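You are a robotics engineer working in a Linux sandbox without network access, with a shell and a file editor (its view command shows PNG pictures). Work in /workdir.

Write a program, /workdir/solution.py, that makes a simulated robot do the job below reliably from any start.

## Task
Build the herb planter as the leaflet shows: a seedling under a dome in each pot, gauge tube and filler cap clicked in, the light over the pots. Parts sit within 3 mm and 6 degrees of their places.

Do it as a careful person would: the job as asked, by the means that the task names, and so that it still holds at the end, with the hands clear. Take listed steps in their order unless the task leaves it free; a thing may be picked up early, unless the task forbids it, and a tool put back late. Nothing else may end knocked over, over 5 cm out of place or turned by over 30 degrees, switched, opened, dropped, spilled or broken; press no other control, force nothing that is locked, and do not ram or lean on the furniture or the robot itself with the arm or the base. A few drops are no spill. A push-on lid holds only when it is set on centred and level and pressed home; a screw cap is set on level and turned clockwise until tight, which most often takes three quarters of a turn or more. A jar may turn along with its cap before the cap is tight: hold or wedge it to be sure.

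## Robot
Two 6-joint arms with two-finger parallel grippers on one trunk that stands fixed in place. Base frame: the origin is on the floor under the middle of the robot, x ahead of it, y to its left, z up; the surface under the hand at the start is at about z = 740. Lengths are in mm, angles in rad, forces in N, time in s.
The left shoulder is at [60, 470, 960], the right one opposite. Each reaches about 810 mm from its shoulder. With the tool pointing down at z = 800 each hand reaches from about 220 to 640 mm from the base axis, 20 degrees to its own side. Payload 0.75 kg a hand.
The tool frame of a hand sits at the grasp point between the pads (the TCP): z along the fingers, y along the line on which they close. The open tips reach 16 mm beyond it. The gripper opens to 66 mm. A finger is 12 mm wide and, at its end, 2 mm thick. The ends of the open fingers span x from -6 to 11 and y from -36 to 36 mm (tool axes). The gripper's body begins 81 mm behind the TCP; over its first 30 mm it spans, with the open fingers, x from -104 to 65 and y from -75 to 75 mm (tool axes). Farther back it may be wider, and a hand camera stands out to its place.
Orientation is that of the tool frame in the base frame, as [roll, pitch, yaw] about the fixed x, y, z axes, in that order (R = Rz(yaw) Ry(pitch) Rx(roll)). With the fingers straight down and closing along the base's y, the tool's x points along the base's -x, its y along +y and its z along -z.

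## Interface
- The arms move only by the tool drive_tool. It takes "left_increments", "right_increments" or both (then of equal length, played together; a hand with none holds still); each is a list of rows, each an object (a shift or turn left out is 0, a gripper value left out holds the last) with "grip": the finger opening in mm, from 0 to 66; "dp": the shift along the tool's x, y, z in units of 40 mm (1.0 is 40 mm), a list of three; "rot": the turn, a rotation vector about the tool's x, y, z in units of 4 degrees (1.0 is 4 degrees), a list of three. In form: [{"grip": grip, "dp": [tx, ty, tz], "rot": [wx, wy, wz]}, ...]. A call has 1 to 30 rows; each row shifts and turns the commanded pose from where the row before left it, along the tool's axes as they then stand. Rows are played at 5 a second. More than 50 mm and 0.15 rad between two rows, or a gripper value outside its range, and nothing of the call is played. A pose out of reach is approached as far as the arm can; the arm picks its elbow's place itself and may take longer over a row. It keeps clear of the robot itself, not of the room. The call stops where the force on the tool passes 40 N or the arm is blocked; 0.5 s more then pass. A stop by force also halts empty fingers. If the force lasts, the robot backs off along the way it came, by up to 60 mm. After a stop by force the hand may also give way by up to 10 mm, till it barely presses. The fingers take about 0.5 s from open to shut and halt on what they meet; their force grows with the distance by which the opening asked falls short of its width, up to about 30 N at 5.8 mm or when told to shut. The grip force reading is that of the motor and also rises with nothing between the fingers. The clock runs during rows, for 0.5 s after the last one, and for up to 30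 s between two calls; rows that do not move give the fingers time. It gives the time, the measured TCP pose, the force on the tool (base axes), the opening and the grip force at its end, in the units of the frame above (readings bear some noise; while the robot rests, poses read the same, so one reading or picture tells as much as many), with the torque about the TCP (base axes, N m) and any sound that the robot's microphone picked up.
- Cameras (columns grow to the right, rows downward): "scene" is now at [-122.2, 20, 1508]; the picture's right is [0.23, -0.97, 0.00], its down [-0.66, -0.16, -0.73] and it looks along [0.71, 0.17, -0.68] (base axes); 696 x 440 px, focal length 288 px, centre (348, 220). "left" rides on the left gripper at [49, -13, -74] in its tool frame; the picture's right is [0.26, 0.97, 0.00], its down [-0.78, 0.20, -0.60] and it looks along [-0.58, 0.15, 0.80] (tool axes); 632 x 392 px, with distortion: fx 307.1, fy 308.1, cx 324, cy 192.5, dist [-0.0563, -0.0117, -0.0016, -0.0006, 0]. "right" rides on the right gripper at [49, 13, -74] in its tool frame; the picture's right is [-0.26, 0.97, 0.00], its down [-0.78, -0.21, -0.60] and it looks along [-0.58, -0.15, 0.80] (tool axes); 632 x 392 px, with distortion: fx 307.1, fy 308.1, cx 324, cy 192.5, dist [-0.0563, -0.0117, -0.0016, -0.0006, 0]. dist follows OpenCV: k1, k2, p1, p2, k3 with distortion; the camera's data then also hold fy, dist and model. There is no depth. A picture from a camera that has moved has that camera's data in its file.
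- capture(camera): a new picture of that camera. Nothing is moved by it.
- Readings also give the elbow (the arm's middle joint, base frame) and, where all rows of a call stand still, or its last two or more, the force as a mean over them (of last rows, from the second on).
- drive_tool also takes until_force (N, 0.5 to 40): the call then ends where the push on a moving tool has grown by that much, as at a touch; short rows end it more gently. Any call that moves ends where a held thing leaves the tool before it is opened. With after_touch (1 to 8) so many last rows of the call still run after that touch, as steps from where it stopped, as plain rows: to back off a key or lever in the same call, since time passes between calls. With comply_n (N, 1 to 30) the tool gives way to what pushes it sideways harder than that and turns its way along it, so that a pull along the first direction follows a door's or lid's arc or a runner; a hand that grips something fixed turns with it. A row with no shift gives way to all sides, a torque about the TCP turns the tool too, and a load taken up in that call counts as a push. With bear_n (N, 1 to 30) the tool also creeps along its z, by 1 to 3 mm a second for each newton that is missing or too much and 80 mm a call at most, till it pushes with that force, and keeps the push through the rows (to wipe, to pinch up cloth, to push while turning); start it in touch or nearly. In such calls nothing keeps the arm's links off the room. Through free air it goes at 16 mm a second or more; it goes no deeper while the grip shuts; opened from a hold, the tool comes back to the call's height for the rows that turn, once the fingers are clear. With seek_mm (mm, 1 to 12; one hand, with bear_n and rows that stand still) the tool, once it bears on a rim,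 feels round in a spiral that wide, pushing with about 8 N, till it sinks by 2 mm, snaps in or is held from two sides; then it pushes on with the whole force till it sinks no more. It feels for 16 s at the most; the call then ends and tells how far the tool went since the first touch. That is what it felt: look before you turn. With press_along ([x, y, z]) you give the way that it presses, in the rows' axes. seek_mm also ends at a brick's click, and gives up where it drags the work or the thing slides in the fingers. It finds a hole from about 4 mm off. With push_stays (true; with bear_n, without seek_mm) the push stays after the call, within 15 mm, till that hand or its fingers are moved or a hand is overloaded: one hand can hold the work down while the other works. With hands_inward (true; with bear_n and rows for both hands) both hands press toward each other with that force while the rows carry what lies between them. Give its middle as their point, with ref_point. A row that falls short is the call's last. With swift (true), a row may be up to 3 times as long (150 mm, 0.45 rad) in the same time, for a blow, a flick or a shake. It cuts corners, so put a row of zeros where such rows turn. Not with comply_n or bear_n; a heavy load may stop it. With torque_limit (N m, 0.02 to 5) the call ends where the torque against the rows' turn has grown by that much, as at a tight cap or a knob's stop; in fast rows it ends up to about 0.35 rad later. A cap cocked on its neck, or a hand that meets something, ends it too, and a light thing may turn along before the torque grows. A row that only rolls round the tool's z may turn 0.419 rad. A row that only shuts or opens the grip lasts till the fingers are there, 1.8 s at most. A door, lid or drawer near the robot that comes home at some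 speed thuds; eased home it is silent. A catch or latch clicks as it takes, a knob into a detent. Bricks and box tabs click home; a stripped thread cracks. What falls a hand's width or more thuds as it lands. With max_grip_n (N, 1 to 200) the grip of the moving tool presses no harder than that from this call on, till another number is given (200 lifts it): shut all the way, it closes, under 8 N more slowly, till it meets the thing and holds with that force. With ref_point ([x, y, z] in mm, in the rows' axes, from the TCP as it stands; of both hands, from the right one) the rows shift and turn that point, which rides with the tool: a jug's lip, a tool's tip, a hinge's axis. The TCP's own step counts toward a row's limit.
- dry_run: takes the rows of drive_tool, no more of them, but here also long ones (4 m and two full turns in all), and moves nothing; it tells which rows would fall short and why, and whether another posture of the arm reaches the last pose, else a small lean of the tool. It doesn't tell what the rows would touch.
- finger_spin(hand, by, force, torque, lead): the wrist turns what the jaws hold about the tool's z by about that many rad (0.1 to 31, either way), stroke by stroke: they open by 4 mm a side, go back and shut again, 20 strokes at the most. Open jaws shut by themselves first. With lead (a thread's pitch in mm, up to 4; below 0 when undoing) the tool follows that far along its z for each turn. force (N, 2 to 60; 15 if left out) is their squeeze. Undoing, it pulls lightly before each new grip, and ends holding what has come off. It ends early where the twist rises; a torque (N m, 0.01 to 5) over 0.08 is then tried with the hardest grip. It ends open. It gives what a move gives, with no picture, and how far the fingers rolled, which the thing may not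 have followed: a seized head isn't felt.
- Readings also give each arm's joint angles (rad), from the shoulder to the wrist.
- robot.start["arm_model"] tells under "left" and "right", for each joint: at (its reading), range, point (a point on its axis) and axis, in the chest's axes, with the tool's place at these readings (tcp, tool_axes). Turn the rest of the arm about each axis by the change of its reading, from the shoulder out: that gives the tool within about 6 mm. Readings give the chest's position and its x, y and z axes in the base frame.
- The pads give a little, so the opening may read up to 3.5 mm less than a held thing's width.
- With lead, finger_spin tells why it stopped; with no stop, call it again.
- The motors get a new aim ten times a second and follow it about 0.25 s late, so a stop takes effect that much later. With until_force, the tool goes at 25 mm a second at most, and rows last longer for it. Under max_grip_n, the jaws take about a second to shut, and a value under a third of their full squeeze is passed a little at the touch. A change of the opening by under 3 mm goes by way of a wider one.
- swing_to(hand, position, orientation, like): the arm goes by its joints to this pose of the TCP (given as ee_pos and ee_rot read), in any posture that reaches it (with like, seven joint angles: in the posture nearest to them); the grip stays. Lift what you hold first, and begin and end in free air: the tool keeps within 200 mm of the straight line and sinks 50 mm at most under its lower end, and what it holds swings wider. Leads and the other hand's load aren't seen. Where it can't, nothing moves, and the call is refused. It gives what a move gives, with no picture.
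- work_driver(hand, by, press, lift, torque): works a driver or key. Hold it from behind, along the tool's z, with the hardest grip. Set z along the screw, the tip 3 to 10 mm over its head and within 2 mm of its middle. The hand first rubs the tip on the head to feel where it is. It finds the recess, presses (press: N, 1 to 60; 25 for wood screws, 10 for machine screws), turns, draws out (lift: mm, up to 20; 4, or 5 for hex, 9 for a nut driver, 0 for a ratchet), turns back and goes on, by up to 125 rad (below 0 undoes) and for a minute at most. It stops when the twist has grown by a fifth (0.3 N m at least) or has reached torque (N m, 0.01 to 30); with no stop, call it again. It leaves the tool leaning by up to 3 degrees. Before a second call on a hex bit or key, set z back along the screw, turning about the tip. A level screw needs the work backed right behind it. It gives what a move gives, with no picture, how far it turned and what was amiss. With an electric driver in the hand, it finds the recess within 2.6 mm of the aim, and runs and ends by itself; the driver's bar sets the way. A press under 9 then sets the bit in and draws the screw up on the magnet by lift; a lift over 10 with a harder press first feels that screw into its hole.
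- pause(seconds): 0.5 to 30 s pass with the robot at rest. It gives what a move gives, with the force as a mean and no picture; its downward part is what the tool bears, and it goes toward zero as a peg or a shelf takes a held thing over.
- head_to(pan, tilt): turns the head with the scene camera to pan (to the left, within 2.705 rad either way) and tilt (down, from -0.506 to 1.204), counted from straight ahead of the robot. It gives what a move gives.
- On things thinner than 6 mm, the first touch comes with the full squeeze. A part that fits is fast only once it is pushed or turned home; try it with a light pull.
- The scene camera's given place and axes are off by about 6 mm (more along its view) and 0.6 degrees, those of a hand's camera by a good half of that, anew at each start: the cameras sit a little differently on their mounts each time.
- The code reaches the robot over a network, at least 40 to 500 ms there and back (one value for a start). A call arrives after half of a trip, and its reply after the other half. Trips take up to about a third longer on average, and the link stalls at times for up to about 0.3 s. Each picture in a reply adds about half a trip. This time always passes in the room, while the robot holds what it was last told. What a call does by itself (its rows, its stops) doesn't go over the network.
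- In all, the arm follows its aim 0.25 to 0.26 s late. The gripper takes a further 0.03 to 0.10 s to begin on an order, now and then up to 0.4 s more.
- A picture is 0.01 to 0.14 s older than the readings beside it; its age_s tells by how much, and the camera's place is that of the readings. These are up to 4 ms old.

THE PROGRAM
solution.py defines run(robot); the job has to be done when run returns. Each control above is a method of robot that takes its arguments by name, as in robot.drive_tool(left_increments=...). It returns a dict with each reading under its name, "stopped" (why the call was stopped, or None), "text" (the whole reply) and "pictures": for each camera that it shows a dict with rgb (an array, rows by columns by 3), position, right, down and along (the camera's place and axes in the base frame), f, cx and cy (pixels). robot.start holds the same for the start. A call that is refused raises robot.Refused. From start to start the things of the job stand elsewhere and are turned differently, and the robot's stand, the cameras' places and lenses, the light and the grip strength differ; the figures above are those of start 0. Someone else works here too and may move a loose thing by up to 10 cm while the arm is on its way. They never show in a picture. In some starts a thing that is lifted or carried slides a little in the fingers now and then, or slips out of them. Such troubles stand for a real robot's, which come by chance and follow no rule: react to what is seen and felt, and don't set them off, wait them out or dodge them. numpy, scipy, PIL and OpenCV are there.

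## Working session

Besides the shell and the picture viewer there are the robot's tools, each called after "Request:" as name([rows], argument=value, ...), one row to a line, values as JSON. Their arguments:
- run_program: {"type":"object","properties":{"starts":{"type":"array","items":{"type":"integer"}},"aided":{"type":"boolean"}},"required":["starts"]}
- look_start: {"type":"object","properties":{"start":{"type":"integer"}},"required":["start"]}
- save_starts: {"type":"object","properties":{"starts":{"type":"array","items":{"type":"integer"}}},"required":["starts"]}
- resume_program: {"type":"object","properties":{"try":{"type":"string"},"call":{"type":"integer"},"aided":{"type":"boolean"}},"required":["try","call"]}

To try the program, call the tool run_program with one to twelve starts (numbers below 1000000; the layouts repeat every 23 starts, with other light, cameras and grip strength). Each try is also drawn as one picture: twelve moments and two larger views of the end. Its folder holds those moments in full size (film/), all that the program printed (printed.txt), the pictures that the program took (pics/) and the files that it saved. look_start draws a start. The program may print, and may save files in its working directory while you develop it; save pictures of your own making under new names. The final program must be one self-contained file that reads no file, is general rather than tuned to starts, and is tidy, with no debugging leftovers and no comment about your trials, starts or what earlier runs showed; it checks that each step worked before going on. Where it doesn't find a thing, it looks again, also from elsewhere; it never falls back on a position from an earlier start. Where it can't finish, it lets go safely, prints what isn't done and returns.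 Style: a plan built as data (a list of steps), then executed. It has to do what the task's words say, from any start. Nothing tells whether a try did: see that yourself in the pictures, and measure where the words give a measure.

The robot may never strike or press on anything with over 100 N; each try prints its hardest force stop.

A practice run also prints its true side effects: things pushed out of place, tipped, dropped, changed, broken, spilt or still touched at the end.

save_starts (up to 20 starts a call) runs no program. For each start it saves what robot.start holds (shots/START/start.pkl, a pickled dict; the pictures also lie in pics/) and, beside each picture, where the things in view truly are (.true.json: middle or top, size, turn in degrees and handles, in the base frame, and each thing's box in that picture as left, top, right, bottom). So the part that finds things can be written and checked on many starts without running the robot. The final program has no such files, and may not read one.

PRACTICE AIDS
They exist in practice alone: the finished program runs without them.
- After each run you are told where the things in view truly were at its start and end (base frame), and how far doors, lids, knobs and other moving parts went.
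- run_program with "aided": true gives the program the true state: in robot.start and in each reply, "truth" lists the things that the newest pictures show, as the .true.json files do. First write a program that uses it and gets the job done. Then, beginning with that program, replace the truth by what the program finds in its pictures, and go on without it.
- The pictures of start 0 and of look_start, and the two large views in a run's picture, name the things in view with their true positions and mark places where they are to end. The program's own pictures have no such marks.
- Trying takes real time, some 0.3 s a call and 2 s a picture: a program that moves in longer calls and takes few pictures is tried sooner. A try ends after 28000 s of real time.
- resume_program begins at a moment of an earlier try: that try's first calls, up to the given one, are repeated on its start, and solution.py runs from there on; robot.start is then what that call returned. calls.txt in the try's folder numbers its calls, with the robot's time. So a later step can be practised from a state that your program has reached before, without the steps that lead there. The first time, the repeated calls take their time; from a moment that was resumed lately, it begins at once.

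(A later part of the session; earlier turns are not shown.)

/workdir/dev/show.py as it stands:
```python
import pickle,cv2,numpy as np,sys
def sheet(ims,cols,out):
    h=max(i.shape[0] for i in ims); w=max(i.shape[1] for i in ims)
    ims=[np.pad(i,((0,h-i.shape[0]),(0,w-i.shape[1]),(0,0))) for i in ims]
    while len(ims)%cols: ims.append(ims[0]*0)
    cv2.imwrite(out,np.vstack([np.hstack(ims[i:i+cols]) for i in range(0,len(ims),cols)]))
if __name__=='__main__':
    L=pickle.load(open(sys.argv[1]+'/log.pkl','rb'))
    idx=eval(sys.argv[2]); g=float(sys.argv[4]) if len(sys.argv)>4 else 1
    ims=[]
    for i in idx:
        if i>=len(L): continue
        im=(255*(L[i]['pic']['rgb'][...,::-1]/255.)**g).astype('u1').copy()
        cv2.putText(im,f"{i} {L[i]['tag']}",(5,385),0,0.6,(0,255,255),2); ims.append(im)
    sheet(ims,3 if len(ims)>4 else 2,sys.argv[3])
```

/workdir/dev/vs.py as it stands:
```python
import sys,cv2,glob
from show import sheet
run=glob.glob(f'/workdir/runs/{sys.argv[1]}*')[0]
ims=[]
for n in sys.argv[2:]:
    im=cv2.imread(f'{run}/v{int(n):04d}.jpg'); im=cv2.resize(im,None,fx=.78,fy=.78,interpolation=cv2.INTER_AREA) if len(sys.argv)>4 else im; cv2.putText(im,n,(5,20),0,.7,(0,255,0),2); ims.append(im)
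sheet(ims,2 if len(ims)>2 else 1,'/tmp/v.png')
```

```bash
cd /workdir/dev; cat src/80_planning.py; cat harness.py
```

```text
# ---------------------------------------------------------------- choosing grasps and ways

TIP, PAD = 15.0, 2.0
TIGHT = 20.0
STAND = np.array([195.0, 845.0])


def hand_points(gap):
    """Points over a hand in the tool's axes, and how much room each of them needs."""
    sections = np.array([(-76, -21, 21, 6, 30), (-52, -26, 29, 6, 30), (-36, -18, 20, 4, 25), (-20, -12, 16, 2, 17),
                         (0, -6, 12, 0, 8), (TIP, -5, 10, 0, 2)])
    parts = []
    for z in (TIP, 10, 4, -3, -11, -20, -28, -36, -44, -52, -64, -76):
        x0, x1, y0, y1 = (np.interp(z, sections[:, 0], column) for column in sections[:, 1:].T)
        parts += [lattice(np.linspace(x0, x1, 4), sign * (gap / 2 + np.array([y0, y1])), [z]) for sign in (1, -1)]
    boxes = (((-22, 22, 4), (-78, 78, 11), (-103, -77, 2)), ((38, 70, 3), (-30, 30, 4), (-102, -72, 2)),
             ((-112, -40, 5), (-24, 24, 4), (-141, -94, 3)), ((-35, 35, 3), (-35, 35, 3), (-235, -125, 4)))
    points = np.vstack(parts + [lattice(*(np.linspace(*axis) for axis in box)) for box in boxes])
    return points, np.interp(points[:, 2], (-70, -10, TIP), (8, 2, 0))


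def room_for(points, things, floor=TABLE):
    """How far each point is from the table, from the robot's own stand and from the nearest of the things."""
    flat = points.reshape(-1, 3)
    room = np.minimum(flat[:, 2] - floor, (flat[:, ::2] - STAND).max(1))
    low, high = flat.min(0), flat.max(0)
    for thing in things:
        if length(thing.middle - np.clip(thing.middle, low, high)) < thing.shape.radius + 45:
            local = carry(invert(thing.pose), flat)
            near = np.flatnonzero(((local > thing.shape.low - 45) & (local < thing.shape.high + 45)).all(1))
            room[near] = np.minimum(room[near], thing.shape.distance(local[near]))
    return room.reshape(points.shape[:-1])


def placed(poses, points):
    return points @ poses[:, :3, :3].transpose(0, 2, 1) + poses[:, None, :3, 3]


def excess(values, limit, unit):
    return (np.maximum(values - limit, 0) / unit) ** 2


def strain(arm, poses):
    """How awkward each tool pose is for the arm; infinite beyond its limits."""
    span = np.linalg.norm(wrist_of(poses) - SHOULDER[arm.side], axis=-1)
    joints = inverse(arm.side, poses) - arm.calibration.values[:6]
    lean, roll, bend = joints[..., 1], np.abs(joints[..., [3, 5]]).max(-1), joints[..., 4]
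    cost = excess(span, 545, 35) + excess(lean, 1.1, 0.08) + excess(-bend, -0.6, 0.25) + excess(roll, 0.5, 2.5) + excess(-span, -260, 40)
    return np.where((span < SPAN) & (span > 170) & (lean < 1.21) & (bend > 0.17) & (bend < 2.05) & (roll < 2.95), cost, np.inf)


def crowding(poses, gap, things, rises=(0,)):
    """How tight it is for the hand at each pose and straight above it; infinite where it would strike."""
    points, needs = hand_points(gap)
    points = placed(poses, points)
    room = np.min([room_for(points + rise * UP, things) for rise in rises], 0)
    spare = (room - needs).min(1)
    return np.where(room.min(1) > -2, excess(-spare, -6, 4) + TIGHT * (spare < 0), np.inf)


class Grip(namedtuple("Grip", "at width headings play", defaults=((0,), 16))):
    """Where the pads take a part, how thick it is there, which ways the hand may head, and how far it opens to let go."""

    def grasp(self, heading, tilt, bite):
        return tool_pose(self.at, heading * DEG, tilt * DEG) @ frame((-PAD, 0, bite - TIP))


GRIPS = {
    TROUGH: [Grip((0, side * 62.5, 44), 3, (0, 180)) for side in (1, -1)],
    DECK: [Grip((*SOCKET, 29), 25.4, (0, 180))],
    POT: [Grip((0, 0, 49.5), 49.4, play=8)],
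    SEEDLING: [Grip((0, 0, 52), 32.4, play=10)],
    DOME: [Grip((0, 0, 24), 42.8, play=10)],
    TUBE: [Grip((0, 0, 45), 17)],
    CAP: [Grip((0, 0, 14.5), 34.4)],
    FLOAT: [Grip((0, 0, 81), 5.5)],
    POST: [Grip((0, 0, 95), 16)],
    LAMP: [Grip((0, 0, 14), 25.6, (-90, 90)), Grip((0, 0, 23), 25.6, (0, 180))],
}
TILTS = (-45, -20, -10, 0, 8, 16, 24, 32, 39, 45, 50, 53, 56, 59)
Route = namedtuple("Route", "cost thing arm grip grasp start end final", defaults=(False,))


def turns_of(shape, free=False):
    """The turns about its own axis that leave a part as it is; with free, any turns."""
    step = 15 * DEG if free or shape.round else shape.period
    return np.array([turned(z=angle) for angle in np.arange(0, 2 * math.pi - 1e-6, step)])


def best_turns(arm, poses, grasps, gap, things, rise):
    """For each grasp, which of a part's like poses suits the arm best, and at what cost."""
    tools = poses[None] @ grasps[:, None]
    costs = np.maximum(strain(arm, tools), strain(arm, raised(tools, rise)))
    costs[np.abs(tools[..., 2, 1]) > 0.2] = np.inf
    possible = np.isfinite(costs)
    if possible.any():
        costs[possible] += crowding(tools[possible], gap, things, (0, 14, 32))
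    return costs.min(1), poses[costs.argmin(1)]


def find_route(arms, others, thing, ends, rise=40.0):
    """The arm and grasp that best take a thing from where it is to one of the end poses, among the other things."""
    starts, routes = thing.pose @ turns_of(thing.shape), []
    for arm, grip in itertools.product(arms, GRIPS[thing.shape]):
        choices = lattice(grip.headings, TILTS, [7.0] if tilt_of(thing.pose) < 0.5 else [7.0, 2.0])
        grasps = np.array([grip.grasp(*choice) for choice in choices])
        costs, picks = best_turns(arm, starts, grasps, min(grip.width + 14, OPEN), others, 40.0)
        costs += np.where(choices[:, 1] > 0, choices[:, 1] / 22, np.minimum(choices[:, 1] / -10, 3)) ** 2 + 2 * (choices[:, 2] < 7)
        able = np.isfinite(costs)
        if able.any():
            placing, places = best_turns(arm, ends, grasps[able], grip.width + grip.play, others, rise)
            routes += [Route(cost, thing, arm, grip, *rest) for cost, *rest in zip(costs[able] + placing, grasps[able], picks[able], places)]
    return cheapest(routes)


def cheapest(routes):
    return min((route for route in routes if route and route.cost < np.inf), key=lambda route: route.cost, default=None)


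def find_outlook(arm, world, points, like, distances=(150, 190, 240), skip=()):
    """A tool pose, turned much like a given one, from which the hand's camera has a clear view of the points."""
    middle, heading = points.mean(0), math.atan2(-like[0, 1], like[1, 1])
    mount = arm.calibration.mount
    choices = lattice(np.arange(-180, 180, 20), (-10, 5, 20, 35), distances)
    poses = np.array([tool_pose(middle, heading + swing * DEG, tilt * DEG) @ frame(-carry(mount, np.array([0, -0.27, 0.96]) * distance))
                      for swing, tilt, distance in choices])
    costs = strain(arm, poses) + (choices[:, 0] / 60) ** 2 + (choices[:, 1] / 25) ** 2 + (choices[:, 2] - distances[0]) / 50
    things, rated = world.without(arm.load), []
    for index in np.argsort(costs):
        if costs[index] >= min(rated, default=(np.inf,))[0]:
            break
        cost = costs[index] + crowding(raised(poses[index, None], -15), OPEN, things)[0]
        if cost < np.inf:
            eye = (poses[index] @ mount)[:3, 3]
            hidden = [thing.hides(points, eye) for thing in things if thing not in skip and length(thing.middle - middle) < thing.shape.radius + 150]
            rated.append((cost + 12 * np.any(hidden + [np.zeros(len(points))], 0).mean(), index))
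    return poses[min(rated)[1]] if rated else None


def find_way(arm, world, goal, gap, descent=24):
    """Poses that lead the hand and its load up, over the things, and down to the goal."""
    start, points = arm.pose, hand_points(gap)[0][::2]
    if arm.load:
        points = np.vstack([points, carry(arm.hold, arm.load.shape.skin)])
    near = length(goal[:3, 3] - start[:3, 3]) < 130
    floor = TABLE + max((thing.shape.high[2] for thing in world.lost), default=0)
    for height in np.arange(min(start[2, 3], goal[2, 3]), 1150, 12):
        ends = [arm.within_reach(raised(pose, max(least, height - pose[2, 3]))) for pose, least in ((start, 0), (goal, descent))]
        room = room_for(placed(np.array(ends[:1] + arm.way(ends)), points), world.without(arm.load), floor)
        if room.min() > (28 if near else 40):
            break
    return ends + [goal]


# ---------------------------------------------------------------- choosing places

RELAY = 3.0
SMALL = (POT, SEEDLING, DOME, TUBE, CAP, FLOAT)
FOOTPRINT = Shape("footprint", [TROUGH.prisms[0]], ())


def reach_cost(side, points):
    """The cost of the lean that an arm needs to work at each point."""
    distance = np.linalg.norm(points[..., :2] - SHOULDER[side][:2], axis=-1)
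    return np.where(distance < 705, excess(distance, 530, 100) + excess(-distance, -260, 40), np.inf)


def nearest_side(point):
    return min(SHOULDER, key=lambda side: length(point - SHOULDER[side]))


def glide(start, end, count=9):
    """Poses from one on the table to another, shifted and turned evenly."""
    turning = wrapped(yaw_of(end) - yaw_of(start))
    return np.array([upright(*(start + share * (end - start))[:3, 3], yaw_of(start) + share * turning) for share in np.linspace(0, 1, count)])


def find_spots(world, thing, sides, kept=()):
    """Free spots where a part can stand within reach of the given arms, best first."""
    spots, size = world.spots(15, 45), thing.shape.high[:2].max()
    solid = [Thing(FOOTPRINT, other.pose) if other.shape is TROUGH else other for other in world.without(thing) if other.shape is not TRAY]
    room = np.min([other.distance(spots + 10 * UP) for other in solid + list(kept)], 0) - size
    rims = np.min([np.abs(TRAY.prisms[1].distance(carry(invert(tray.pose), spots) + 1000 * UP)) for tray in world.all(TRAY)], 0, initial=np.inf)
    costs = sum(reach_cost(side, spots) for side in sides) + excess(-room, -50, 14) + np.linalg.norm(spots - thing.middle, axis=1) / 400
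    costs[(room < 18) | (rims < size + 8)] = np.inf
    while costs.min() < np.inf:
        spot = spots[costs.argmin()]
        costs[np.linalg.norm(spots - spot, axis=1) < 50] = np.inf
        yield frame(spot)


def routes_aside(arms, world, thing, sides, kept=(), stances=(np.eye(4),)):
    """Routes that set a part down on free spots."""
    for spot, stance in itertools.product(itertools.islice(find_spots(world, thing, sides, kept), 7), stances):
        ends = spot @ turns_of(thing.shape, free=True) @ stance
        if stance[2, 2] < 0.5:
            ends = (ends[:, None] @ turns_of(thing.shape)).reshape(-1, 4, 4)
        route = find_route(arms, world.without(thing), thing, ends)
        if route:
            yield route


def find_rest(arm, world):
    """A pose on the table in which the arm can leave its load as it holds it, or else the one it came from."""
    for spot in itertools.islice(find_spots(world, arm.load, [arm.side]), 7):
        ends = spot @ turns_of(arm.load.shape, free=True)
        cost, end = best_turns(arm, ends, invert(arm.hold)[None], arm.gap + 8, world.without(arm.load), 40.0)
        if cost[0] < np.inf:
            return end[0]
    return arm.route.start


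def find_move(arms, world, parts, ends, rise):
    """The next move toward getting one of the parts to one of the end poses, by way of the table if that is easier."""
    best = cheapest(find_route(arms, world.without(part), part, ends, rise) for part in parts)
    best, detours = best and best._replace(final=True), []
    for part in parts if not best or best.cost > 2 * RELAY else ():
        for sides in dict.fromkeys((nearest_side(part.middle), side) for side in SHOULDER if reach_cost(side, ends[0, :3, 3]) < np.inf):
            for first in routes_aside(arms, world, part, sides):
                second = find_route(arms, world.without(part), Thing(part.shape, first.end), ends, rise)
                best = cheapest([best, second and first._replace(cost=first.cost + RELAY + second.cost)])
                detours.append(first)
    for part in parts if not best else ():
        lying = [stance for stance in part.shape.stances if abs(stance[2, 2]) < 0.5] if part.pose[2, 2] < -0.5 else []
        detours += routes_aside(arms, world, part, [nearest_side(part.middle)], stances=lying)
    best = best or cheapest(detours)
    return best if best and best.cost < TIGHT else find_clearing(arms, world, parts) or best


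def find_clearing(arms, world, parts):
    """A route that takes away what stands closest to one of the parts."""
    pairs = [(length(other.middle - part.middle), other) for part in parts for other in world.loose(*SMALL) if other not in parts]
    for distance, other in sorted(pairs, key=lambda pair: pair[0]):
        kept = [Thing(FOOTPRINT, part.pose @ turned(z=angle)) for part in parts for angle in (0, 90 * DEG)]
        route = distance < 140 and cheapest(routes_aside(arms, world, other, [nearest_side(other.middle)], kept))
        if route:
            return route
    return None


def seats_on(trough):
    seats = {"trough": trough}
    for step in PLAN:
        seats[step.name] = seats[step.on] @ step.seat
    return seats


def find_sites(world):
    """For each turn of the trough, the pose where it suits the arms best, with the cost and the parts in its way."""
    trough = world.first(TROUGH)
    grid = lattice(np.arange(290, 600, 12), np.arange(-200, 200, 12), np.arange(0, 360, 15))
    poses = np.array([trough.pose] + [upright(x, y, TABLE, yaw * DEG) for x, y, yaw in grid])
    turning = wrapped(np.arctan2(poses[:, 1, 0], poses[:, 0, 0]) - yaw_of(trough.pose))
    costs, seats = RELAY * (np.arange(len(poses)) > 0) + turning**2, seats_on(poses)
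    for step in PLAN:
        points = placed(seats[step.name], np.array([GRIPS[step.shape][0].at]))[:, 0]
        parts = np.array([thing.middle for thing in world.all(step.shape)] or [trough.middle])
        costs += np.min([reach_cost(side, points) + 1.5 * RELAY * (np.linalg.norm((parts - shoulder)[:, :2], axis=1) > 720).mean()
                         for side, shoulder in SHOULDER.items()], 0)
    small = world.all(*SMALL)
    fixed = [thing for thing in world.without(trough) if thing not in small]
    outline, sites = FOOTPRINT.prisms[0].ring(8, 8)[0][::2], {None: (costs[0], trough.pose, [])}
    least = min(15, room_for(carry(trough.pose, outline), fixed, -np.inf).min() - 1)
    for index in np.argsort(costs[1:]) + 1:
        if costs[index] >= min(site[0] for site in sites.values()) + 8:
            break
        way, yaw = glide(trough.pose, poses[index]), grid[index - 1, 2]
        if costs[index] >= sites.get(yaw, (np.inf,))[0] or world.inland(carry(way[-1], outline)).min() < 15:
            continue
        if room_for(carry(way[-1], outline), fixed, -np.inf).min() > 15 and room_for(placed(way, outline), fixed, -np.inf).min() > least:
            in_way = [thing for thing in small
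                      if FOOTPRINT.distance(placed(np.linalg.inv(way[1:]), thing.middle[None]) * (1, 1, 0) + 10 * UP).min() < thing.shape.radius * 0.6 + 14]
            if costs[index] + RELAY * len(in_way) < sites.get(yaw, (np.inf,))[0]:
                sites[yaw] = (costs[index] + RELAY * len(in_way), poses[index], in_way)
    return sorted(sites.values(), key=lambda site: site[0])


def hemmed_in(arms, world, thing, site):
    """Whether a part would be hard to get at beside a planter finished on the site."""
    seats, footprint = seats_on(site), Thing(FOOTPRINT, site)
    if footprint.distance(thing.middle[None])[0] > 130:
        return False
    planter = [footprint] + [Thing(step.shape, seats[step.name]) for step in PLAN if step.shape in (DECK, TUBE, DOME)]
    route = find_route(arms, planter + world.all(LEAFLET), thing, thing.pose @ turns_of(thing.shape))
    return not route or route.cost > TIGHT


def find_siting_move(arms, world):
    """The next move toward having the trough where the arms can fill it, with room round it; None if it is there."""
    trough, rated = world.first(TROUGH), []

    def aside(thing, site):
        kept = [Thing(FOOTPRINT, pose) for pose in glide(trough.pose, site)]
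        routes = routes_aside(arms, world, thing, [nearest_side(thing.middle)], kept)
        return next((route for route in routes if not hemmed_in(arms, world, Thing(thing.shape, route.end), site)), None)

    for cost, site, in_way in find_sites(world):
        others, seats = [thing for thing in world.without(trough) if thing not in in_way], seats_on(site)
        for step in (step for step in PLAN if step.shape not in SMALL):
            for part in world.all(step.shape):
                route = find_route(arms, [], part, seats[step.name] @ turns_of(step.shape))
                cost += route.cost if route else 20
        if site is trough.pose:
            rated.append((cost, site, [], None))
        elif cost < min((entry[0] for entry in rated), default=np.inf):
            slide = find_route(arms, others, trough, site[None], 10)
            clearing = [aside(thing, site) for thing in in_way] if slide else [None]
            if all(clearing):
                rated.append((cost + slide.cost, site, clearing, slide))
    _, site, clearing, slide = min(rated, key=lambda entry: entry[0])
    hemmed = (aside(thing, site) for thing in world.all(*SMALL) if hemmed_in(arms, world, thing, site))
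    return cheapest(clearing) or next(filter(None, hemmed), slide)
import os; os.environ['OMP_NUM_THREADS']=os.environ['OPENBLAS_NUM_THREADS']='1'
import sys,pickle,time,glob; sys.path.insert(0,'/workdir/dev')
import sol; from sol import *
np.set_printoptions(suppress=True,linewidth=200,precision=1)
def draw(view,things,scene,z=1.5):
    im=view.rgb[...,::-1].copy(); m=view.layer('open'); im[(m==0)&(cv2.dilate(m,np.ones((3,3)))>0)]=(255,0,255)
    im=cv2.resize(im,None,fx=z,fy=z,interpolation=cv2.INTER_CUBIC)
    for t in things:
        o=Outline(view,t,scene)
        if not len(o.points): continue
        o.measure(2); ok=(o.strength>0)&(abs(o.misses())<1.1)
        for u,k in zip((view.project(carry(t.pose,o.points))+.5)*z-.5,ok):
            cv2.circle(im,tuple(np.rint(u*8).astype(int).tolist()),8,(0,255,255) if k else (0,0,255),-1,cv2.LINE_AA,3)
    return im
CMD={}
class Rec:
    def __init__(s,robot,n=0):
        s.r=robot; s.start=robot.start; s.Refused=robot.Refused; s.n=n; s.truth={}; s.last=robot.start; s.file=open('trace.txt','w',buffering=1); s.pic=0; s.raw=[]
    def log(s,*a): print(*a,file=s.file)
    def __getattr__(s,name):
        def call(**kw):
            d=getattr(s.r,name)(**kw); s.n+=1
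            if name=='capture':
                s.pic=s.n; s.truth=d.get('truth'); s.log(s.n,'capture',kw['camera'])
            else:
                s.last=d; s.raw.append((s.n,name,kw,{k:v for k,v in d.items() if k not in ('pictures','truth')},CMD.get('c'))); side=kw.get('hand') or ('left' if 'left_increments' in kw else 'right'); rows=kw.get(side+'_increments',[])
                extra=[l for l in d['text'].split('\n') if not l.startswith(('left_','right_','clock','chest','head pan')) and 'joints allow' not in l]
                s.log(s.n,'%.0fs'%d['clock'],side[0],len(rows),{k:(np.round(v,2).tolist()) for k,v in kw.items() if not k.endswith('increments') and k!='hand'} or '',np.array(d[side+'_ee_pos']),'F',np.array(d[side+'_contact_force']),'gap',d[side+'_finger_gap'],d[side+'_grip_force'],' | '.join(extra))
            return d
        return call
REC=None
def log(*a):
    if REC and a[0]!='candidate': REC.log('   ',*a)
def save(b,name):
    r=b.robot; b.robot=None; b.head_poses=None
    for a in b.arms:
        a.robot=None
        if a.view: a.view.forget()
    pickle.dump((b,r.n),open(f'cp_{name}.pkl'.replace(' ','_'),'wb')); b.robot=r
    for a in b.arms: a.robot=r
    pickle.dump(r.raw,open('raw.pkl','wb')); log('CHECKPOINT',name,r.n); pass
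def begin(robot,resume=None):
    global REC
    REC=Rec(robot)
    if resume:
        b,REC.n=pickle.load(open(resume,'rb')); b.robot=REC
        if not hasattr(b,'sounds'): b.sounds=[('snap',b.world.built[n].pose[:3,3]) for n in ('filler cap','gauge tube') if n in b.world.built]
        for a in b.arms: a.robot=REC; a.sounds=b.sounds
    else: b=Builder(REC)
    return b
FITS={}
def dump(b,view,fit,tag):
    if not REC: return
    FITS.setdefault(REC.pic,[]).append(fit.thing)
    cv2.imwrite(f'v{REC.pic:04d}.jpg',draw(view,FITS[REC.pic],b.world.things))
    layers=view.layers; view.layers={}; pickle.dump((view,[(t.shape.name,t.pose) for t in b.world.things]),open(f'v{REC.pic:04d}.pkl','wb')); view.layers=layers
    t=fit.thing; tr=[x for x in REC.truth or [] if t.shape.name.split()[-1]==x['name'].split()[-1] or (t.shape is LAMP and x['name']=='grow light')]
    e=min((t.middle-x['centre'] for x in tr),key=length,default='')
    log(tag,t.shape.name,'step',fit.step[:3]/DEG,fit.step[3:],'doubt',fit.doubt[:3]/DEG,fit.doubt[3:],'rating %.2f seen %.0f'%(fit.rating,fit.seen),'vs truth',e)
def wrap(cls,name,after):
    f=getattr(cls,name)
    def g(*a,**k):
        r=f(*a,**k); after(r,*a,**k); return r
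    setattr(cls,name,g)
class B: pass
def _refit(fit,w,views,*a,**k):
    b=B(); b.world=w; dump(b,views[-1],fit,'refit')
wrap(World,'refit',_refit)
def _review(r,w,views,*a,**k):
    cv2.imwrite(f'v{REC.pic:04d}.jpg',draw(views[-1],w.things,w.things))
    log('reviewed; lost',[t.shape.name for t in w.lost],'missing',[s.name for s in w.missing()],'not upright',[(t.shape.name,t.middle.round().tolist(),round(tilt_of(t.pose)/DEG)) for t in w.things if tilt_of(t.pose)>.1 and t.shape is not LEAFLET])
wrap(World,'review',_review)
_rev=World.review
def review(w,views,*a):
    for v in views: v.forget()
    pickle.dump((w,views,a),open(f'review{REC.pic:04d}.pkl','wb')); return _rev(w,views,*a)
World.review=review
wrap(Builder,'fit_load',lambda fit,b,arm,view,*a,**k:dump(b,view,fit,'load'))
wrap(Arm,'nudge',lambda r,arm,pose,h:log('miss',arm.miss(raised(pose,h)),turn_of(arm.pose@invert(pose))/DEG))
_drive=Arm.drive
def drive(arm,*a,**k):
    CMD['c']=arm.command; return _drive(arm,*a,**k)
Arm.drive=drive
def show_route(r):
    t=r.start@r.grasp; e=r.end@r.grasp
    log('route %.1f'%r.cost,r.thing.shape.name,r.final,r.arm.side,'tilt %.0f'%(math.acos(-r.grasp[2,2])/DEG),'q',inverse(r.arm.side,t).round(2).tolist(),inverse(r.arm.side,e).round(2).tolist())
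SH={s.name:s for s in STOCK}
def _shape(n): return SH[n]
Shape.__reduce__=lambda s:(_shape,(s.name,))
SH['footprint']=FOOTPRINT
sol.log,sol.dump,sol.show_route=log,dump,show_route

def _seated(r,w,views,step,thing,*a):
    log('verdict',step.name,'rating %.2f'%r[0],r[1])
wrap(World,'fit_seated',_seated)
_bf=sol.best_fit
def best_fit(thing,views,scene,spread,anchor=None):
    fit=_bf(thing,views,scene,spread,anchor); who=sys._getframe(1).f_code.co_name
    if who in ('fit_seated','fit_lean'):
        b=B(); b.world=B(); b.world.things=scene; dump(b,views[-1],fit,who)
    return fit
sol.best_fit=best_fit
_work=Builder.work
class Stop(Exception): pass
UNTIL=[None]
def work(b,move,*a):
    name=a[0].name if a else move.__name__
    if a and b.done(a[0]): return True
    r=_work(b,move,*a)
    if r: save(b,name)
    else: log('FAILED',name); print('FAILED',name)
    if name==UNTIL[0]: raise Stop
    return r
Builder.work=work
def finish(b,site=False,until=None):
    UNTIL[0]=until
    try:
        if site: b.work(b.site_trough)
        b.build()
    except Stop: pass
    b.work(b.withdraw); print('undone',b.undone(),'cpu %.0f'%time.process_time())
def whole(robot,until=None):
    b=begin(robot)
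    if b.work(b.survey): finish(b,True,until)
def resume(robot,run,name,until=None):
    finish(begin(robot,glob.glob(f'/workdir/runs/{run}*/cp_{name}.pkl')[0]),name=='survey',until)
import fcntl,ctypes,gc
def locked(name):
    f0=getattr(World,name)
    def g(w,*a):
        files=[open(f'/tmp/survey{k}.lock','w') for k in range(3)]; got=None
        with open('/tmp/surveyq.lock','w') as q:
            fcntl.flock(q,fcntl.LOCK_EX)
            while got is None:
                for f in files:
                    try: fcntl.flock(f,fcntl.LOCK_EX|fcntl.LOCK_NB); got=f; break
                    except OSError: pass
                else:
                    import select; select.select([],[],[],1.0)
        try: return f0(w,*a)
        finally:
            for v in [*a[:-1],*a[-1]]: v.forget()
            gc.collect(); ctypes.CDLL('libc.so.6').malloc_trim(0)
            for f in files: f.close()
    setattr(World,name,g)
locked('calibrate'); locked('take_stock')
```

```bash
cd /workdir/dev; ls ../runs | tail -14; cat tr.sh; ./tr.sh 035_start88 95 200 190
```

```text
034_start79
034_start80
035_start81
035_start82
035_start83
035_start84
035_start85
035_start86
035_start87
035_start88
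035_start89
035_start90
035_start91
035_start97
#!/bin/bash
# tr.sh RUN from to
f=$(ls -d /workdir/runs/$1*|head -1)/trace.txt
awk -v a=$2 -v b=$3 '/^[0-9]/{n=$1} n>=a&&n<=b' $f | sed 's/stops so far: [0-9]*, the hardest at [0-9]* N//; s/(the readings are from after the stop)//; s/press_along/pa/' | awk '/^    miss/{printf " %s",$0; next}{printf "\n%s",$0}END{print ""}' | tr -s ' ' | cut -c1-${4:-330}

95 219s l 3 [478.6 237.3 793.1] F [ 2.8 -0.9 5.6] gap 2.8 33.0 
96 224s l 21 [437. 208.9 793.1] F [7.5 1.3 1.1] gap 2.8 32.8 
97 228s l 21 [383.4 150.5 792.9] F [ 0.2 3.4 -0.5] gap 2.8 32.7 
98 230s l 7 [378.2 137.1 795.3] F [-0.6 1. -1.8] gap 2.8 33.4 miss [-3. -3.6 1.9] [0. 0.1 0.4]
99 232s l 5 [377.7 137.6 793. ] F [-0.9 1.5 3.8] gap 2.8 32.6 
100 233s l 3 [376.7 138.6 791.6] F [-2. 0.5 1.2] gap 18.6 0.0 
101 236s l 10 [375.5 139.6 823.1] F [-0.1 -1.1 -3.6] gap 18.6 0.0 
102 237s l 0 {'position': [375.5, 139.6, 838.1], 'orientation': [3.13, -0.02, -2.31]} [371.4 143.6 824.5] F [ 1.5 -0.2 -1.9] gap 18.6 0.2 
103 239s l 11 [323. 42.5 972.5] F [ 4.5 -6.2 1.4] gap 18.6 0.1 
104 capture left
 refit trough step [0. 0. 0.1] [-2.8 -2.8 0. ] doubt [0.1 0.1 0.1] [0.2 0.2 0.5] rating 1.07 seen 228 vs truth 
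 route 0.0 pot False right tilt 0 q [0.97, 0.65, 1.51, -0.0, 0.99, 0.46] [0.65, 0.39, 1.97, 0.0, 0.78, 0.39]
105 248s l 21 [ 178.7 559.5 1019.2] F [3.3 1.4 2. ] gap 18.6 0.1 
106 252s r 20 [315.6 -83.2 869.6] F [0.4 0.8 1.8] gap 50.2 0.1 
107 capture right
 refit pot step [ 0. 0. -0.] [-0.2 0.1 0. ] doubt [0.1 0.1 0. ] [0.2 0.2 0.4] rating 1.24 seen 232 vs truth 
108 254s r 6 [333.5 -77.6 821.5] F [-0.4 -1.5 1. ] gap 64.2 0.0 
109 256s r 7 [337.8 -75.5 819.9] F [-2.7 -3.5 -0.1] gap 64.2 0.1 miss [ 2. -0.6 -1.7] [ 0. 0. -0.3]
110 capture right
 refit pot step [ 0. 0. -0.] [0.3 0.1 0. ] doubt [0.1 0.1 0. ] [0.2 0.2 0.3] rating 0.66 seen 244 vs truth 
111 259s r 6 [337.2 -74.9 816.8] F [-0.2 1.2 2.9] gap 64.2 0.0 miss [ 1.2 -0.1 2.2] [ 0.3 -0.2 0.4]
112 260s r 5 [335.8 -74.1 809. ] F [0.9 0.8 2.3] gap 64.2 0.0 
 lowered [-0.1 0.6 1.6]
113 262s r 5 [333.7 -75.9 795.9] F [-0.3 -0.7 2.6] gap 64.2 0.1 
 lowered [-2.2 -1.2 -2.1]
114 264s r 7 [337.4 -73.6 799.3] F [-0.9 -1.5 1.9] gap 64.2 0.0 miss [1.6 1. 1.2] [ 0.4 -0.5 -0.1]
115 266s r 7 [335.5 -75. 797.4] F [0.8 1.4 2.2] gap 64.2 0.0 miss [-0.5 -0.4 -0.8] [-0.3 0.2 -0.1]
116 267s r 3 [335. -75.2 797.1] F [-0.1 0.1 4.7] gap 49.2 32.8 
117 269s r 9 [335.1 -76. 819.2] F [ 0.6 0.4 -3.6] gap 49.2 32.9 
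118 273s r 15 [ 364.4 -239.3 821.9] F [-0.9 -0.6 1.8] gap 49.2 32.8 
119 capture right
 load pot step [0.3 0.2 0. ] [ 0.3 0.2 -0.4] doubt [0.5 0.3 1. ] [0.1 0.1 0.3] rating 0.82 seen 226 vs truth 
120 276s r 7 [ 367. -240.1 818.2] F [0.4 0. 1.7] gap 49.2 33.3 miss [ 1.3 -1.5 0.2] [ 0. -0.1 -0. ]
121 277s r 5 [ 364.9 -238.5 807.2] F [-0.1 -0.3 2.2] gap 49.2 33.0 
 lowered [-0.8 -0.3 -0.8]
122 279s r 9 {'bear_n': 3.0, 'pa': [0.03, 0.05, 1.0]} [ 365.3 -237.8 801. ] F [1. 1.2 7.9] gap 49.2 32.7 
123 281s r 5 [ 364.7 -238.1 801.2] F [2. 1.7 1.6] gap 49.2 33.2 
124 282s r 3 [ 362. -240.3 801.2] F [-0.4 -1.3 -0.5] gap 57.2 0.0 
125 285s r 8 [ 363.2 -240. 826.1] F [-0.5 -0.8 -4.8] gap 57.2 0.0 
126 285s r 0 {'position': [363.2, -240.0, 841.1], 'orientation': [-3.09, 0.01, -2.78]} [ 358.1 -244.3 828.1] F [-0.2 0.5 -3.9] gap 57.2 0.1 
 route 0.2 trough False left tilt 0 q [0.82, 0.59, 1.63, -0.0, 0.91, -1.52] [1.1, 0.64, 1.55, -0.0, 0.96, -0.47]
127 292s r 16 [ 165. -568.7 1020.3] F [ 2.5 -2.5 1.2] gap 57.2 0.0 
128 298s l 27 [381.5 149.7 857.9] F [ 0.9 -0.6 1.5] gap 18.6 0.1 
129 capture left
 refit trough step [ 0. 0. -0.3] [-2.4 -3.4 0. ] doubt [0.1 0.1 0.1] [0.6 0.8 0.4] rating 0.88 seen 169 vs truth 
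130 300s l 6 [367.9 130.7 829.7] F [-1.3 1.8 3. ] gap 18.6 0.0 
131 302s l 7 [372.6 129.4 828.5] F [-0.4 0.7 1.2] gap 18.6 0.2 miss [ 2.8 0.5 -0.4] [ 0.1 -0.3 0.3]
132 capture left
 refit trough step [0. 0. 0.2] [-0.7 -0.5 0. ] doubt [0.1 0.1 0.1] [0.6 0.7 0.3] rating 0.76 seen 151 vs truth 
133 304s l 6 [368. 128.1 822.8] F [ 1. -1.1 2.3] gap 18.6 0.1 miss [-0.9 -0.2 0.9] [-0.1 -0.2 -0.1]
134 306s l 6 [367.8 127.4 807. ] F [-2. 1.2 2. ] gap 18.6 0.0 
 lowered [-1.3 -1. -0.8]
135 308s l 6 [369. 128.4 793.2] F [0.3 0.1 3.3] gap 18.6 0.1 
 lowered [-0.2 -0.1 0.4]
136 309s l 3 [369. 128.5 793.1] F [-0.5 0.7 6. ] gap 2.8 32.3 
137 314s l 20 [320.8 97.1 793. ] F [-2.2 5. -0.2] gap 2.8 32.6 
138 318s l 20 [275.6 52.4 793.6] F [-1.1 3.6 -0.2] gap 2.8 33.6 
139 320s l 7 [279.3 43.2 799.8] F [-2.6 7.9 11.5] gap 2.8 32.4 
 TROUBLE something is in the way of the left hand
140 321s l 3 [279.3 43.2 799.8] F [-2.9 9.3 11.3] gap 2.8 32.9 
141 323s l 3 [278.2 41.7 795.6] F [ 0.4 -0.4 2. ] gap 18.6 0.1 
142 325s l 11 [277.5 41.8 830. ] F [-0.2 -1.2 -3.9] gap 18.6 0.0 
143 326s l 0 {'position': [277.5, 41.8, 845.0], 'orientation': [-3.12, 0.02, 1.63]} [274.6 46.7 830.8] F [-0.2 -0.9 -2.8] gap 18.6 0.0 
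144 329s l 12 [380.8 105.2 949.7] F [ 5.1 -5. 1.3] gap 66.0 0.0 
145 capture left
146 333s l 16 [289.3 96.9 951.1] F [ 3.4 -3.4 0.7] gap 66.0 0.0 
147 capture left
148 337s l 13 [272.4 27.6 957.4] F [ 1.2 -0.5 2.5] gap 66.0 0.0 
149 capture left
 refit trough step [ 0. 0. -0.2] [-5.5 11.5 0. ] doubt [0.1 0.1 0.1] [0.2 0.3 0.3] rating 0.68 seen 741 vs truth 
 refit trough step [0. 0. 0.6] [-2.1 0.9 0. ] doubt [0.1 0.1 0.1] [0.2 0.3 0.3] rating 0.68 seen 742 vs truth 
 refit trough step [0. 0. 0.5] [-3.2 -3. 0. ] doubt [0.1 0.1 0.1] [0.2 0.4 0.3] rating 0.60 seen 825 vs truth 
 refit trough step [0. 0. 0.] [0. 0. 0.] doubt [0.1 0.1 0.1] [0.2 0.4 0.3] rating 0.51 seen 767 vs truth 
 refit trough step [0. 0. 0.] [0. 0. 0.] doubt [0.1 0.1 0.1] [0.3 0.3 0.3] rating 0.45 seen 681 vs truth 
 reviewed; lost [] missing [] not upright [('gauge tube', [558.0, -427.0, 749.0], 94)]
 CHECKPOINT site_trough 149
 route 0.6 deck True left tilt 0 q [0.11, 0.56, 1.76, 0.0, 0.82, 0.06] [0.91, 0.69, 1.28, -0.0, 1.17, 2.49]
150 350s l 16 [474.4 416.8 845.1] F [ 1. -0.6 2.6] gap 66.0 0.0 
151 capture left
 refit deck step [0. 0. 0.] [-0.7 0.1 0. ] doubt [0.1 0.1 0.1] [0.2 0.1 0.3] rating 0.90 seen 429 vs truth 
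152 353s l 6 [487.2 419.7 808.9] F [-4.4 0.5 1.9] gap 40.0 0.0 
153 355s l 7 [497. 422.4 812.5] F [1.6 0.8 2.5] gap 40.0 0.1 miss [4.5 2.2 2.7] [-0.1 -0.7 -0.2]
154 capture left
 refit deck step [0. 0. 0.1] [ 0.1 -0.1 0. ] doubt [0.1 0.1 0.1] [0.2 0.1 0.2] rating 0.81 seen 373 vs truth 
155 357s l 6 [492.5 419.9 803. ] F [1.4 0. 2.1] gap 40.0 0.1 miss [-0.2 -0.2 0.3] [0.1 0.1 0.1]
156 359s l 5 [492.4 420. 791.4] F [1.2 0.2 2.4] gap 40.0 0.0 
 lowered [-0.4 -0.2 -0.1]
157 360s l 5 [492.6 419.1 779.9] F [0.6 0. 2.7] gap 40.0 0.1 
 lowered [-0.3 -1.3 -0.2]
158 362s l 3 [492.5 419.3 779.5] F [ 1. -0.5 6.5] gap 25.4 32.9 
159 364s l 9 [489. 419.3 799.3] F [ 0.6 0.1 -6.2] gap 25.4 32.6 
160 370s l 26 [204.9 143.4 942.3] F [ 0.7 -0.3 1.4] gap 25.4 33.4 
161 capture left
 load deck step [ 0.5 0.3 -0.1] [-0.3 0.3 -0.6] doubt [0.2 0.1 0.1] [0.1 0.1 0.2] rating 0.95 seen 305 vs truth 
 refit trough step [0. 0. 0.1] [ 0.4 -4.7 0. ] doubt [0.1 0.1 0.3] [0.6 0.4 0.7] rating 0.87 seen 105 vs truth 
162 374s l 13 [375.4 55.7 857.7] F [ 0.1 -0.2 0.9] gap 25.4 32.7 
163 376s l 7 [377.7 57.8 853. ] F [ 0.5 0.8 -0.5] gap 25.4 33.0 miss [ 0.6 2.9 -3.8] [0.2 0. 0.2]
164 capture left
 load deck step [ 0.5 0.4 -0.1] [-0.3 0.2 -0.5] doubt [0.2 0.1 0.1] [0.1 0.1 0.2] rating 0.90 seen 306 vs truth 
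 refit trough step [0. 0. 0.] [0. 0. 0.] doubt [0.1 0.1 0.3] [0.6 0.9 0.6] rating 0.31 seen 21 vs truth 
165 379s l 6 [377.8 54.4 853. ] F [-0.2 -0.8 0.1] gap 25.4 32.9 miss [ 1.1 -0.8 4.3] [-0.3 -0.5 0.1]
166 380s l 6 [376.9 54.8 849. ] F [-0.3 0.4 0.7] gap 25.4 33.1 miss [-0.3 0.1 0.3] [ 0.1 0.1 -0.2]
167 384s l 14 {'bear_n': 3.0, 'pa': [-0.03, -0.02, 1.0]} [377.2 54.7 834.6] F [-0.8 2.2 4. ] gap 25.4 32.7 
 touched [-0. -0.3 -1.2]
168 385s l 4 [376.3 55.4 834.7] F [ 0.2 0.3 -0.5] gap 25.4 33.0 
 rested [-1.1 0.4 -0.9]
169 386s l 3 [376. 55.3 834.6] F [ 1.2 -1.9 0.1] gap 41.4 0.0 
170 389s l 9 [376.6 53.9 864. ] F [ 1.8 -1.3 -3.9] gap 41.4 0.0 
171 390s l 0 {'position': [376.6, 53.9, 879.0], 'orientation': [3.11, -0.01, -1.53]} [374. 56.8 868.6] F [-3.1 4.1 -1.4] gap 41.4 0.1 
172 393s l 16 [ 277.7 19.7 1023.9] F [ 5.1 -11.7 2.3] gap 41.4 0.0 
173 capture left
 refit trough step [0. 0. 0.6] [0. 0.5 0. ] doubt [0.1 0.1 0.2] [0.3 1.1 0.9] rating 0.79 seen 73 vs truth 
 fit_seated deck step [-0.2 3.5 -0.3] [-1.3 1.8 -3.3] doubt [0.3 0.6 0.2] [0.3 0.2 0.6] rating 0.96 seen 363 vs truth 
 fit_seated deck step [-0.3 3.9 -0.2] [-1.4 1.8 -3.5] doubt [0.4 0.9 0.2] [0.4 0.2 0.6] rating 0.94 seen 350 vs truth 
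 verdict deck rating 0.96 True
 CHECKPOINT deck 173
 route 0.0 float True right tilt 0 q [0.24, 0.69, 1.29, -0.0, 1.16, 0.24] [0.92, 0.72, 1.2, -0.0, 1.22, 0.63]
174 400s l 21 [ 178.8 557.5 1021.4] F [3.7 2.6 1.3] gap 41.4 0.1 
175 404s r 17 [ 537.9 -345.7 903.7] F [-0.6 0.2 2.3] gap 57.2 0.0 
176 capture right
 refit float step [ 0. 0. -0.] [-0.5 0.3 0. ] doubt [0.1 0.1 0. ] [0.4 0.2 0.9] rating 1.07 seen 49 vs truth 
177 406s r 6 [ 558.1 -351.3 862.2] F [ 0. -0.5 2.6] gap 20.0 0.1 
178 408s r 7 [ 560.8 -349. 861.8] F [1.1 1.1 2. ] gap 20.0 0.1 miss [0.9 0.4 0.2] [ 0.1 -0.2 0.3]
179 capture right
 refit float step [0. 0. 0.] [ 0.2 -0. 0. ] doubt [0.1 0.1 0. ] [0.3 0.1 0.8] rating 1.01 seen 57 vs truth 
180 410s r 6 [ 560. -350.2 855.5] F [0.3 0.1 2.4] gap 20.0 0.2 miss [-0.1 -0.8 0.8] [-0.1 -0.1 -0.1]
181 412s r 5 [ 556.8 -348.6 840.8] F [-8.1 -1.9 1. ] gap 20.0 0.0 
 lowered [-3.3 0.8 -4. ]
182 413s r 4 [ 561.5 -348.3 836.4] F [ 2. -0.3 1.6] gap 20.0 0.1 
 lowered [1.4 0.9 2. ]
183 415s r 7 [ 561.8 -350.6 835.8] F [ 1.9 -0.4 1.9] gap 20.0 0.1 miss [ 1.7 -1.4 1.4] [-0.1 -0.2 0.4]
184 417s r 7 [ 560.1 -348.9 834.3] F [1.2 0.5 1.9] gap 20.0 0.1 miss [-0.1 0.5 -0.2] [ 0.1 0.1 -0. ]
185 418s r 3 [ 559.8 -348.7 833.9] F [2.2 0.2 4.8] gap 4.4 32.8 
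186 421s r 9 [ 559.6 -348.8 855.2] F [ 2.7 0.6 -4. ] gap 4.8 32.6 
187 426s r 19 [380.8 -54.1 933.8] F [1.5 3.1 2.2] gap 4.8 32.9 
188 capture right
 load float step [-0.1 -1.3 0. ] [0.9 0.2 1. ] doubt [0.3 0.6 1. ] [0.9 0.3 1.2] rating 1.04 seen 57 vs truth 
 refit deck step [ 0. 0. -0.4] [-1.1 2. 0. ] doubt [0.1 0.1 0.1] [0.2 0.2 0.5] rating 0.77 seen 210 vs truth 
189 428s r 6 [380. -52. 923.5] F [1. 1.5 2.3] gap 4.8 33.2 
190 430s r 7 [382.8 -50.2 918.5] F [1.1 0.8 2.3] gap 4.8 32.6 miss [ 1.8 -0.4 -1.3] [-0.2 -0.1 0.4]
191 capture right
 load float step [ 0. -0.9 0.1] [0.5 0.3 0.7] doubt [0.3 0.6 1. ] [0.9 0.3 1.3] rating 1.02 seen 56 vs truth 
 refit deck step [ 0. 0. -0.1] [-0.1 -0.1 0. ] doubt [0.1 0.1 0.1] [0.2 0.2 0.4] rating 0.73 seen 222 vs truth 
192 433s r 7 [378.6 -49.8 910.3] F [-2.8 -4.1 -0.1] gap 4.8 32.8 miss [-2.5 0.6 -2.7] [-0.1 0.4 -0.1]
193 435s r 7 [381.8 -51.2 914.9] F [-0.6 -0.5 1.7] gap 4.8 32.8 miss [ 1.6 -0.4 2.1] [ 0.2 -0. -0.2]
194 437s r 7 [380.4 -50.9 910.6] F [-3.7 -3.2 0.5] gap 4.8 33.7 miss [-0.5 -0.7 -3. ] [-0.2 -0. -0.1]
195 438s r 7 [379.4 -51.8 910.3] F [-1.1 -0.5 -0.1] gap 4.8 33.1 miss [-1.3 -1.2 -1.7] [-0.2 0.1 -0.1]
196 440s r 7 [380.9 -49.9 915. ] F [1.1 0.8 2.3] gap 4.8 33.5 miss [1.6 1.8 3.3] [ 0.3 -0.4 0.3]
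197 442s r 6 [381.5 -50.7 913. ] F [-3.4 -4.3 -0.4] gap 4.8 33.0 miss [ 0.2 -0.9 -0.8] [-0.2 0.2 -0. ]
198 444s r 7 [380.5 -50.4 911.2] F [2.7 4.8 2.1] gap 4.8 33.5 miss [-0.1 0.1 -1.9] [-0.1 -0.2 0. ]
199 451s r 30 {'bear_n': 3.0, 'pa': [0.03, 0.04, 1.0]} [381.3 -49. 873.2] F [2.1 1.9 4. ] gap 4.8 33.1 
200 456s r 25 {'bear_n': 3.0, 'pa': [0.03, 0.04, 1.0]} [381.3 -49.1 873.2] F [-0.4 -0.7 5.2] gap 4.8 32.8 
 touched [ 1.5 2. 31.6]
```

```bash
cd /workdir/dev; ls ../runs/035_start88/ | head -60; python vs.py 035_start88 149 161 173
```

```text
calls.txt
cp_deck.pkl
cp_site_trough.pkl
cp_survey.pkl
cp_withdraw.pkl
film
film.png
pics
printed.txt
raw.pkl
review0149.pkl
review0745.pkl
review0751.pkl
review0757.pkl
review0764.pkl
review0795.pkl
review0801.pkl
review0807.pkl
review0814.pkl
review0845.pkl
review0851.pkl
review0857.pkl
review0864.pkl
review1003.pkl
review1009.pkl
review1015.pkl
review1022.pkl
review1029.pkl
review1061.pkl
review1067.pkl
review1074.pkl
review1081.pkl
review1087.pkl
review1094.pkl
review1101.pkl
review1108.pkl
solution.py
trace.txt
v0044.jpg
v0044.pkl
v0047.jpg
v0047.pkl
v0054.jpg
v0054.pkl
v0064.jpg
v0064.pkl
v0067.jpg
v0067.pkl
v0078.jpg
v0078.pkl
v0087.jpg
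v0087.pkl
v0090.jpg
v0090.pkl
v0104.jpg
v0104.pkl
v0107.jpg
v0107.pkl
v0110.jpg
v0110.pkl
```

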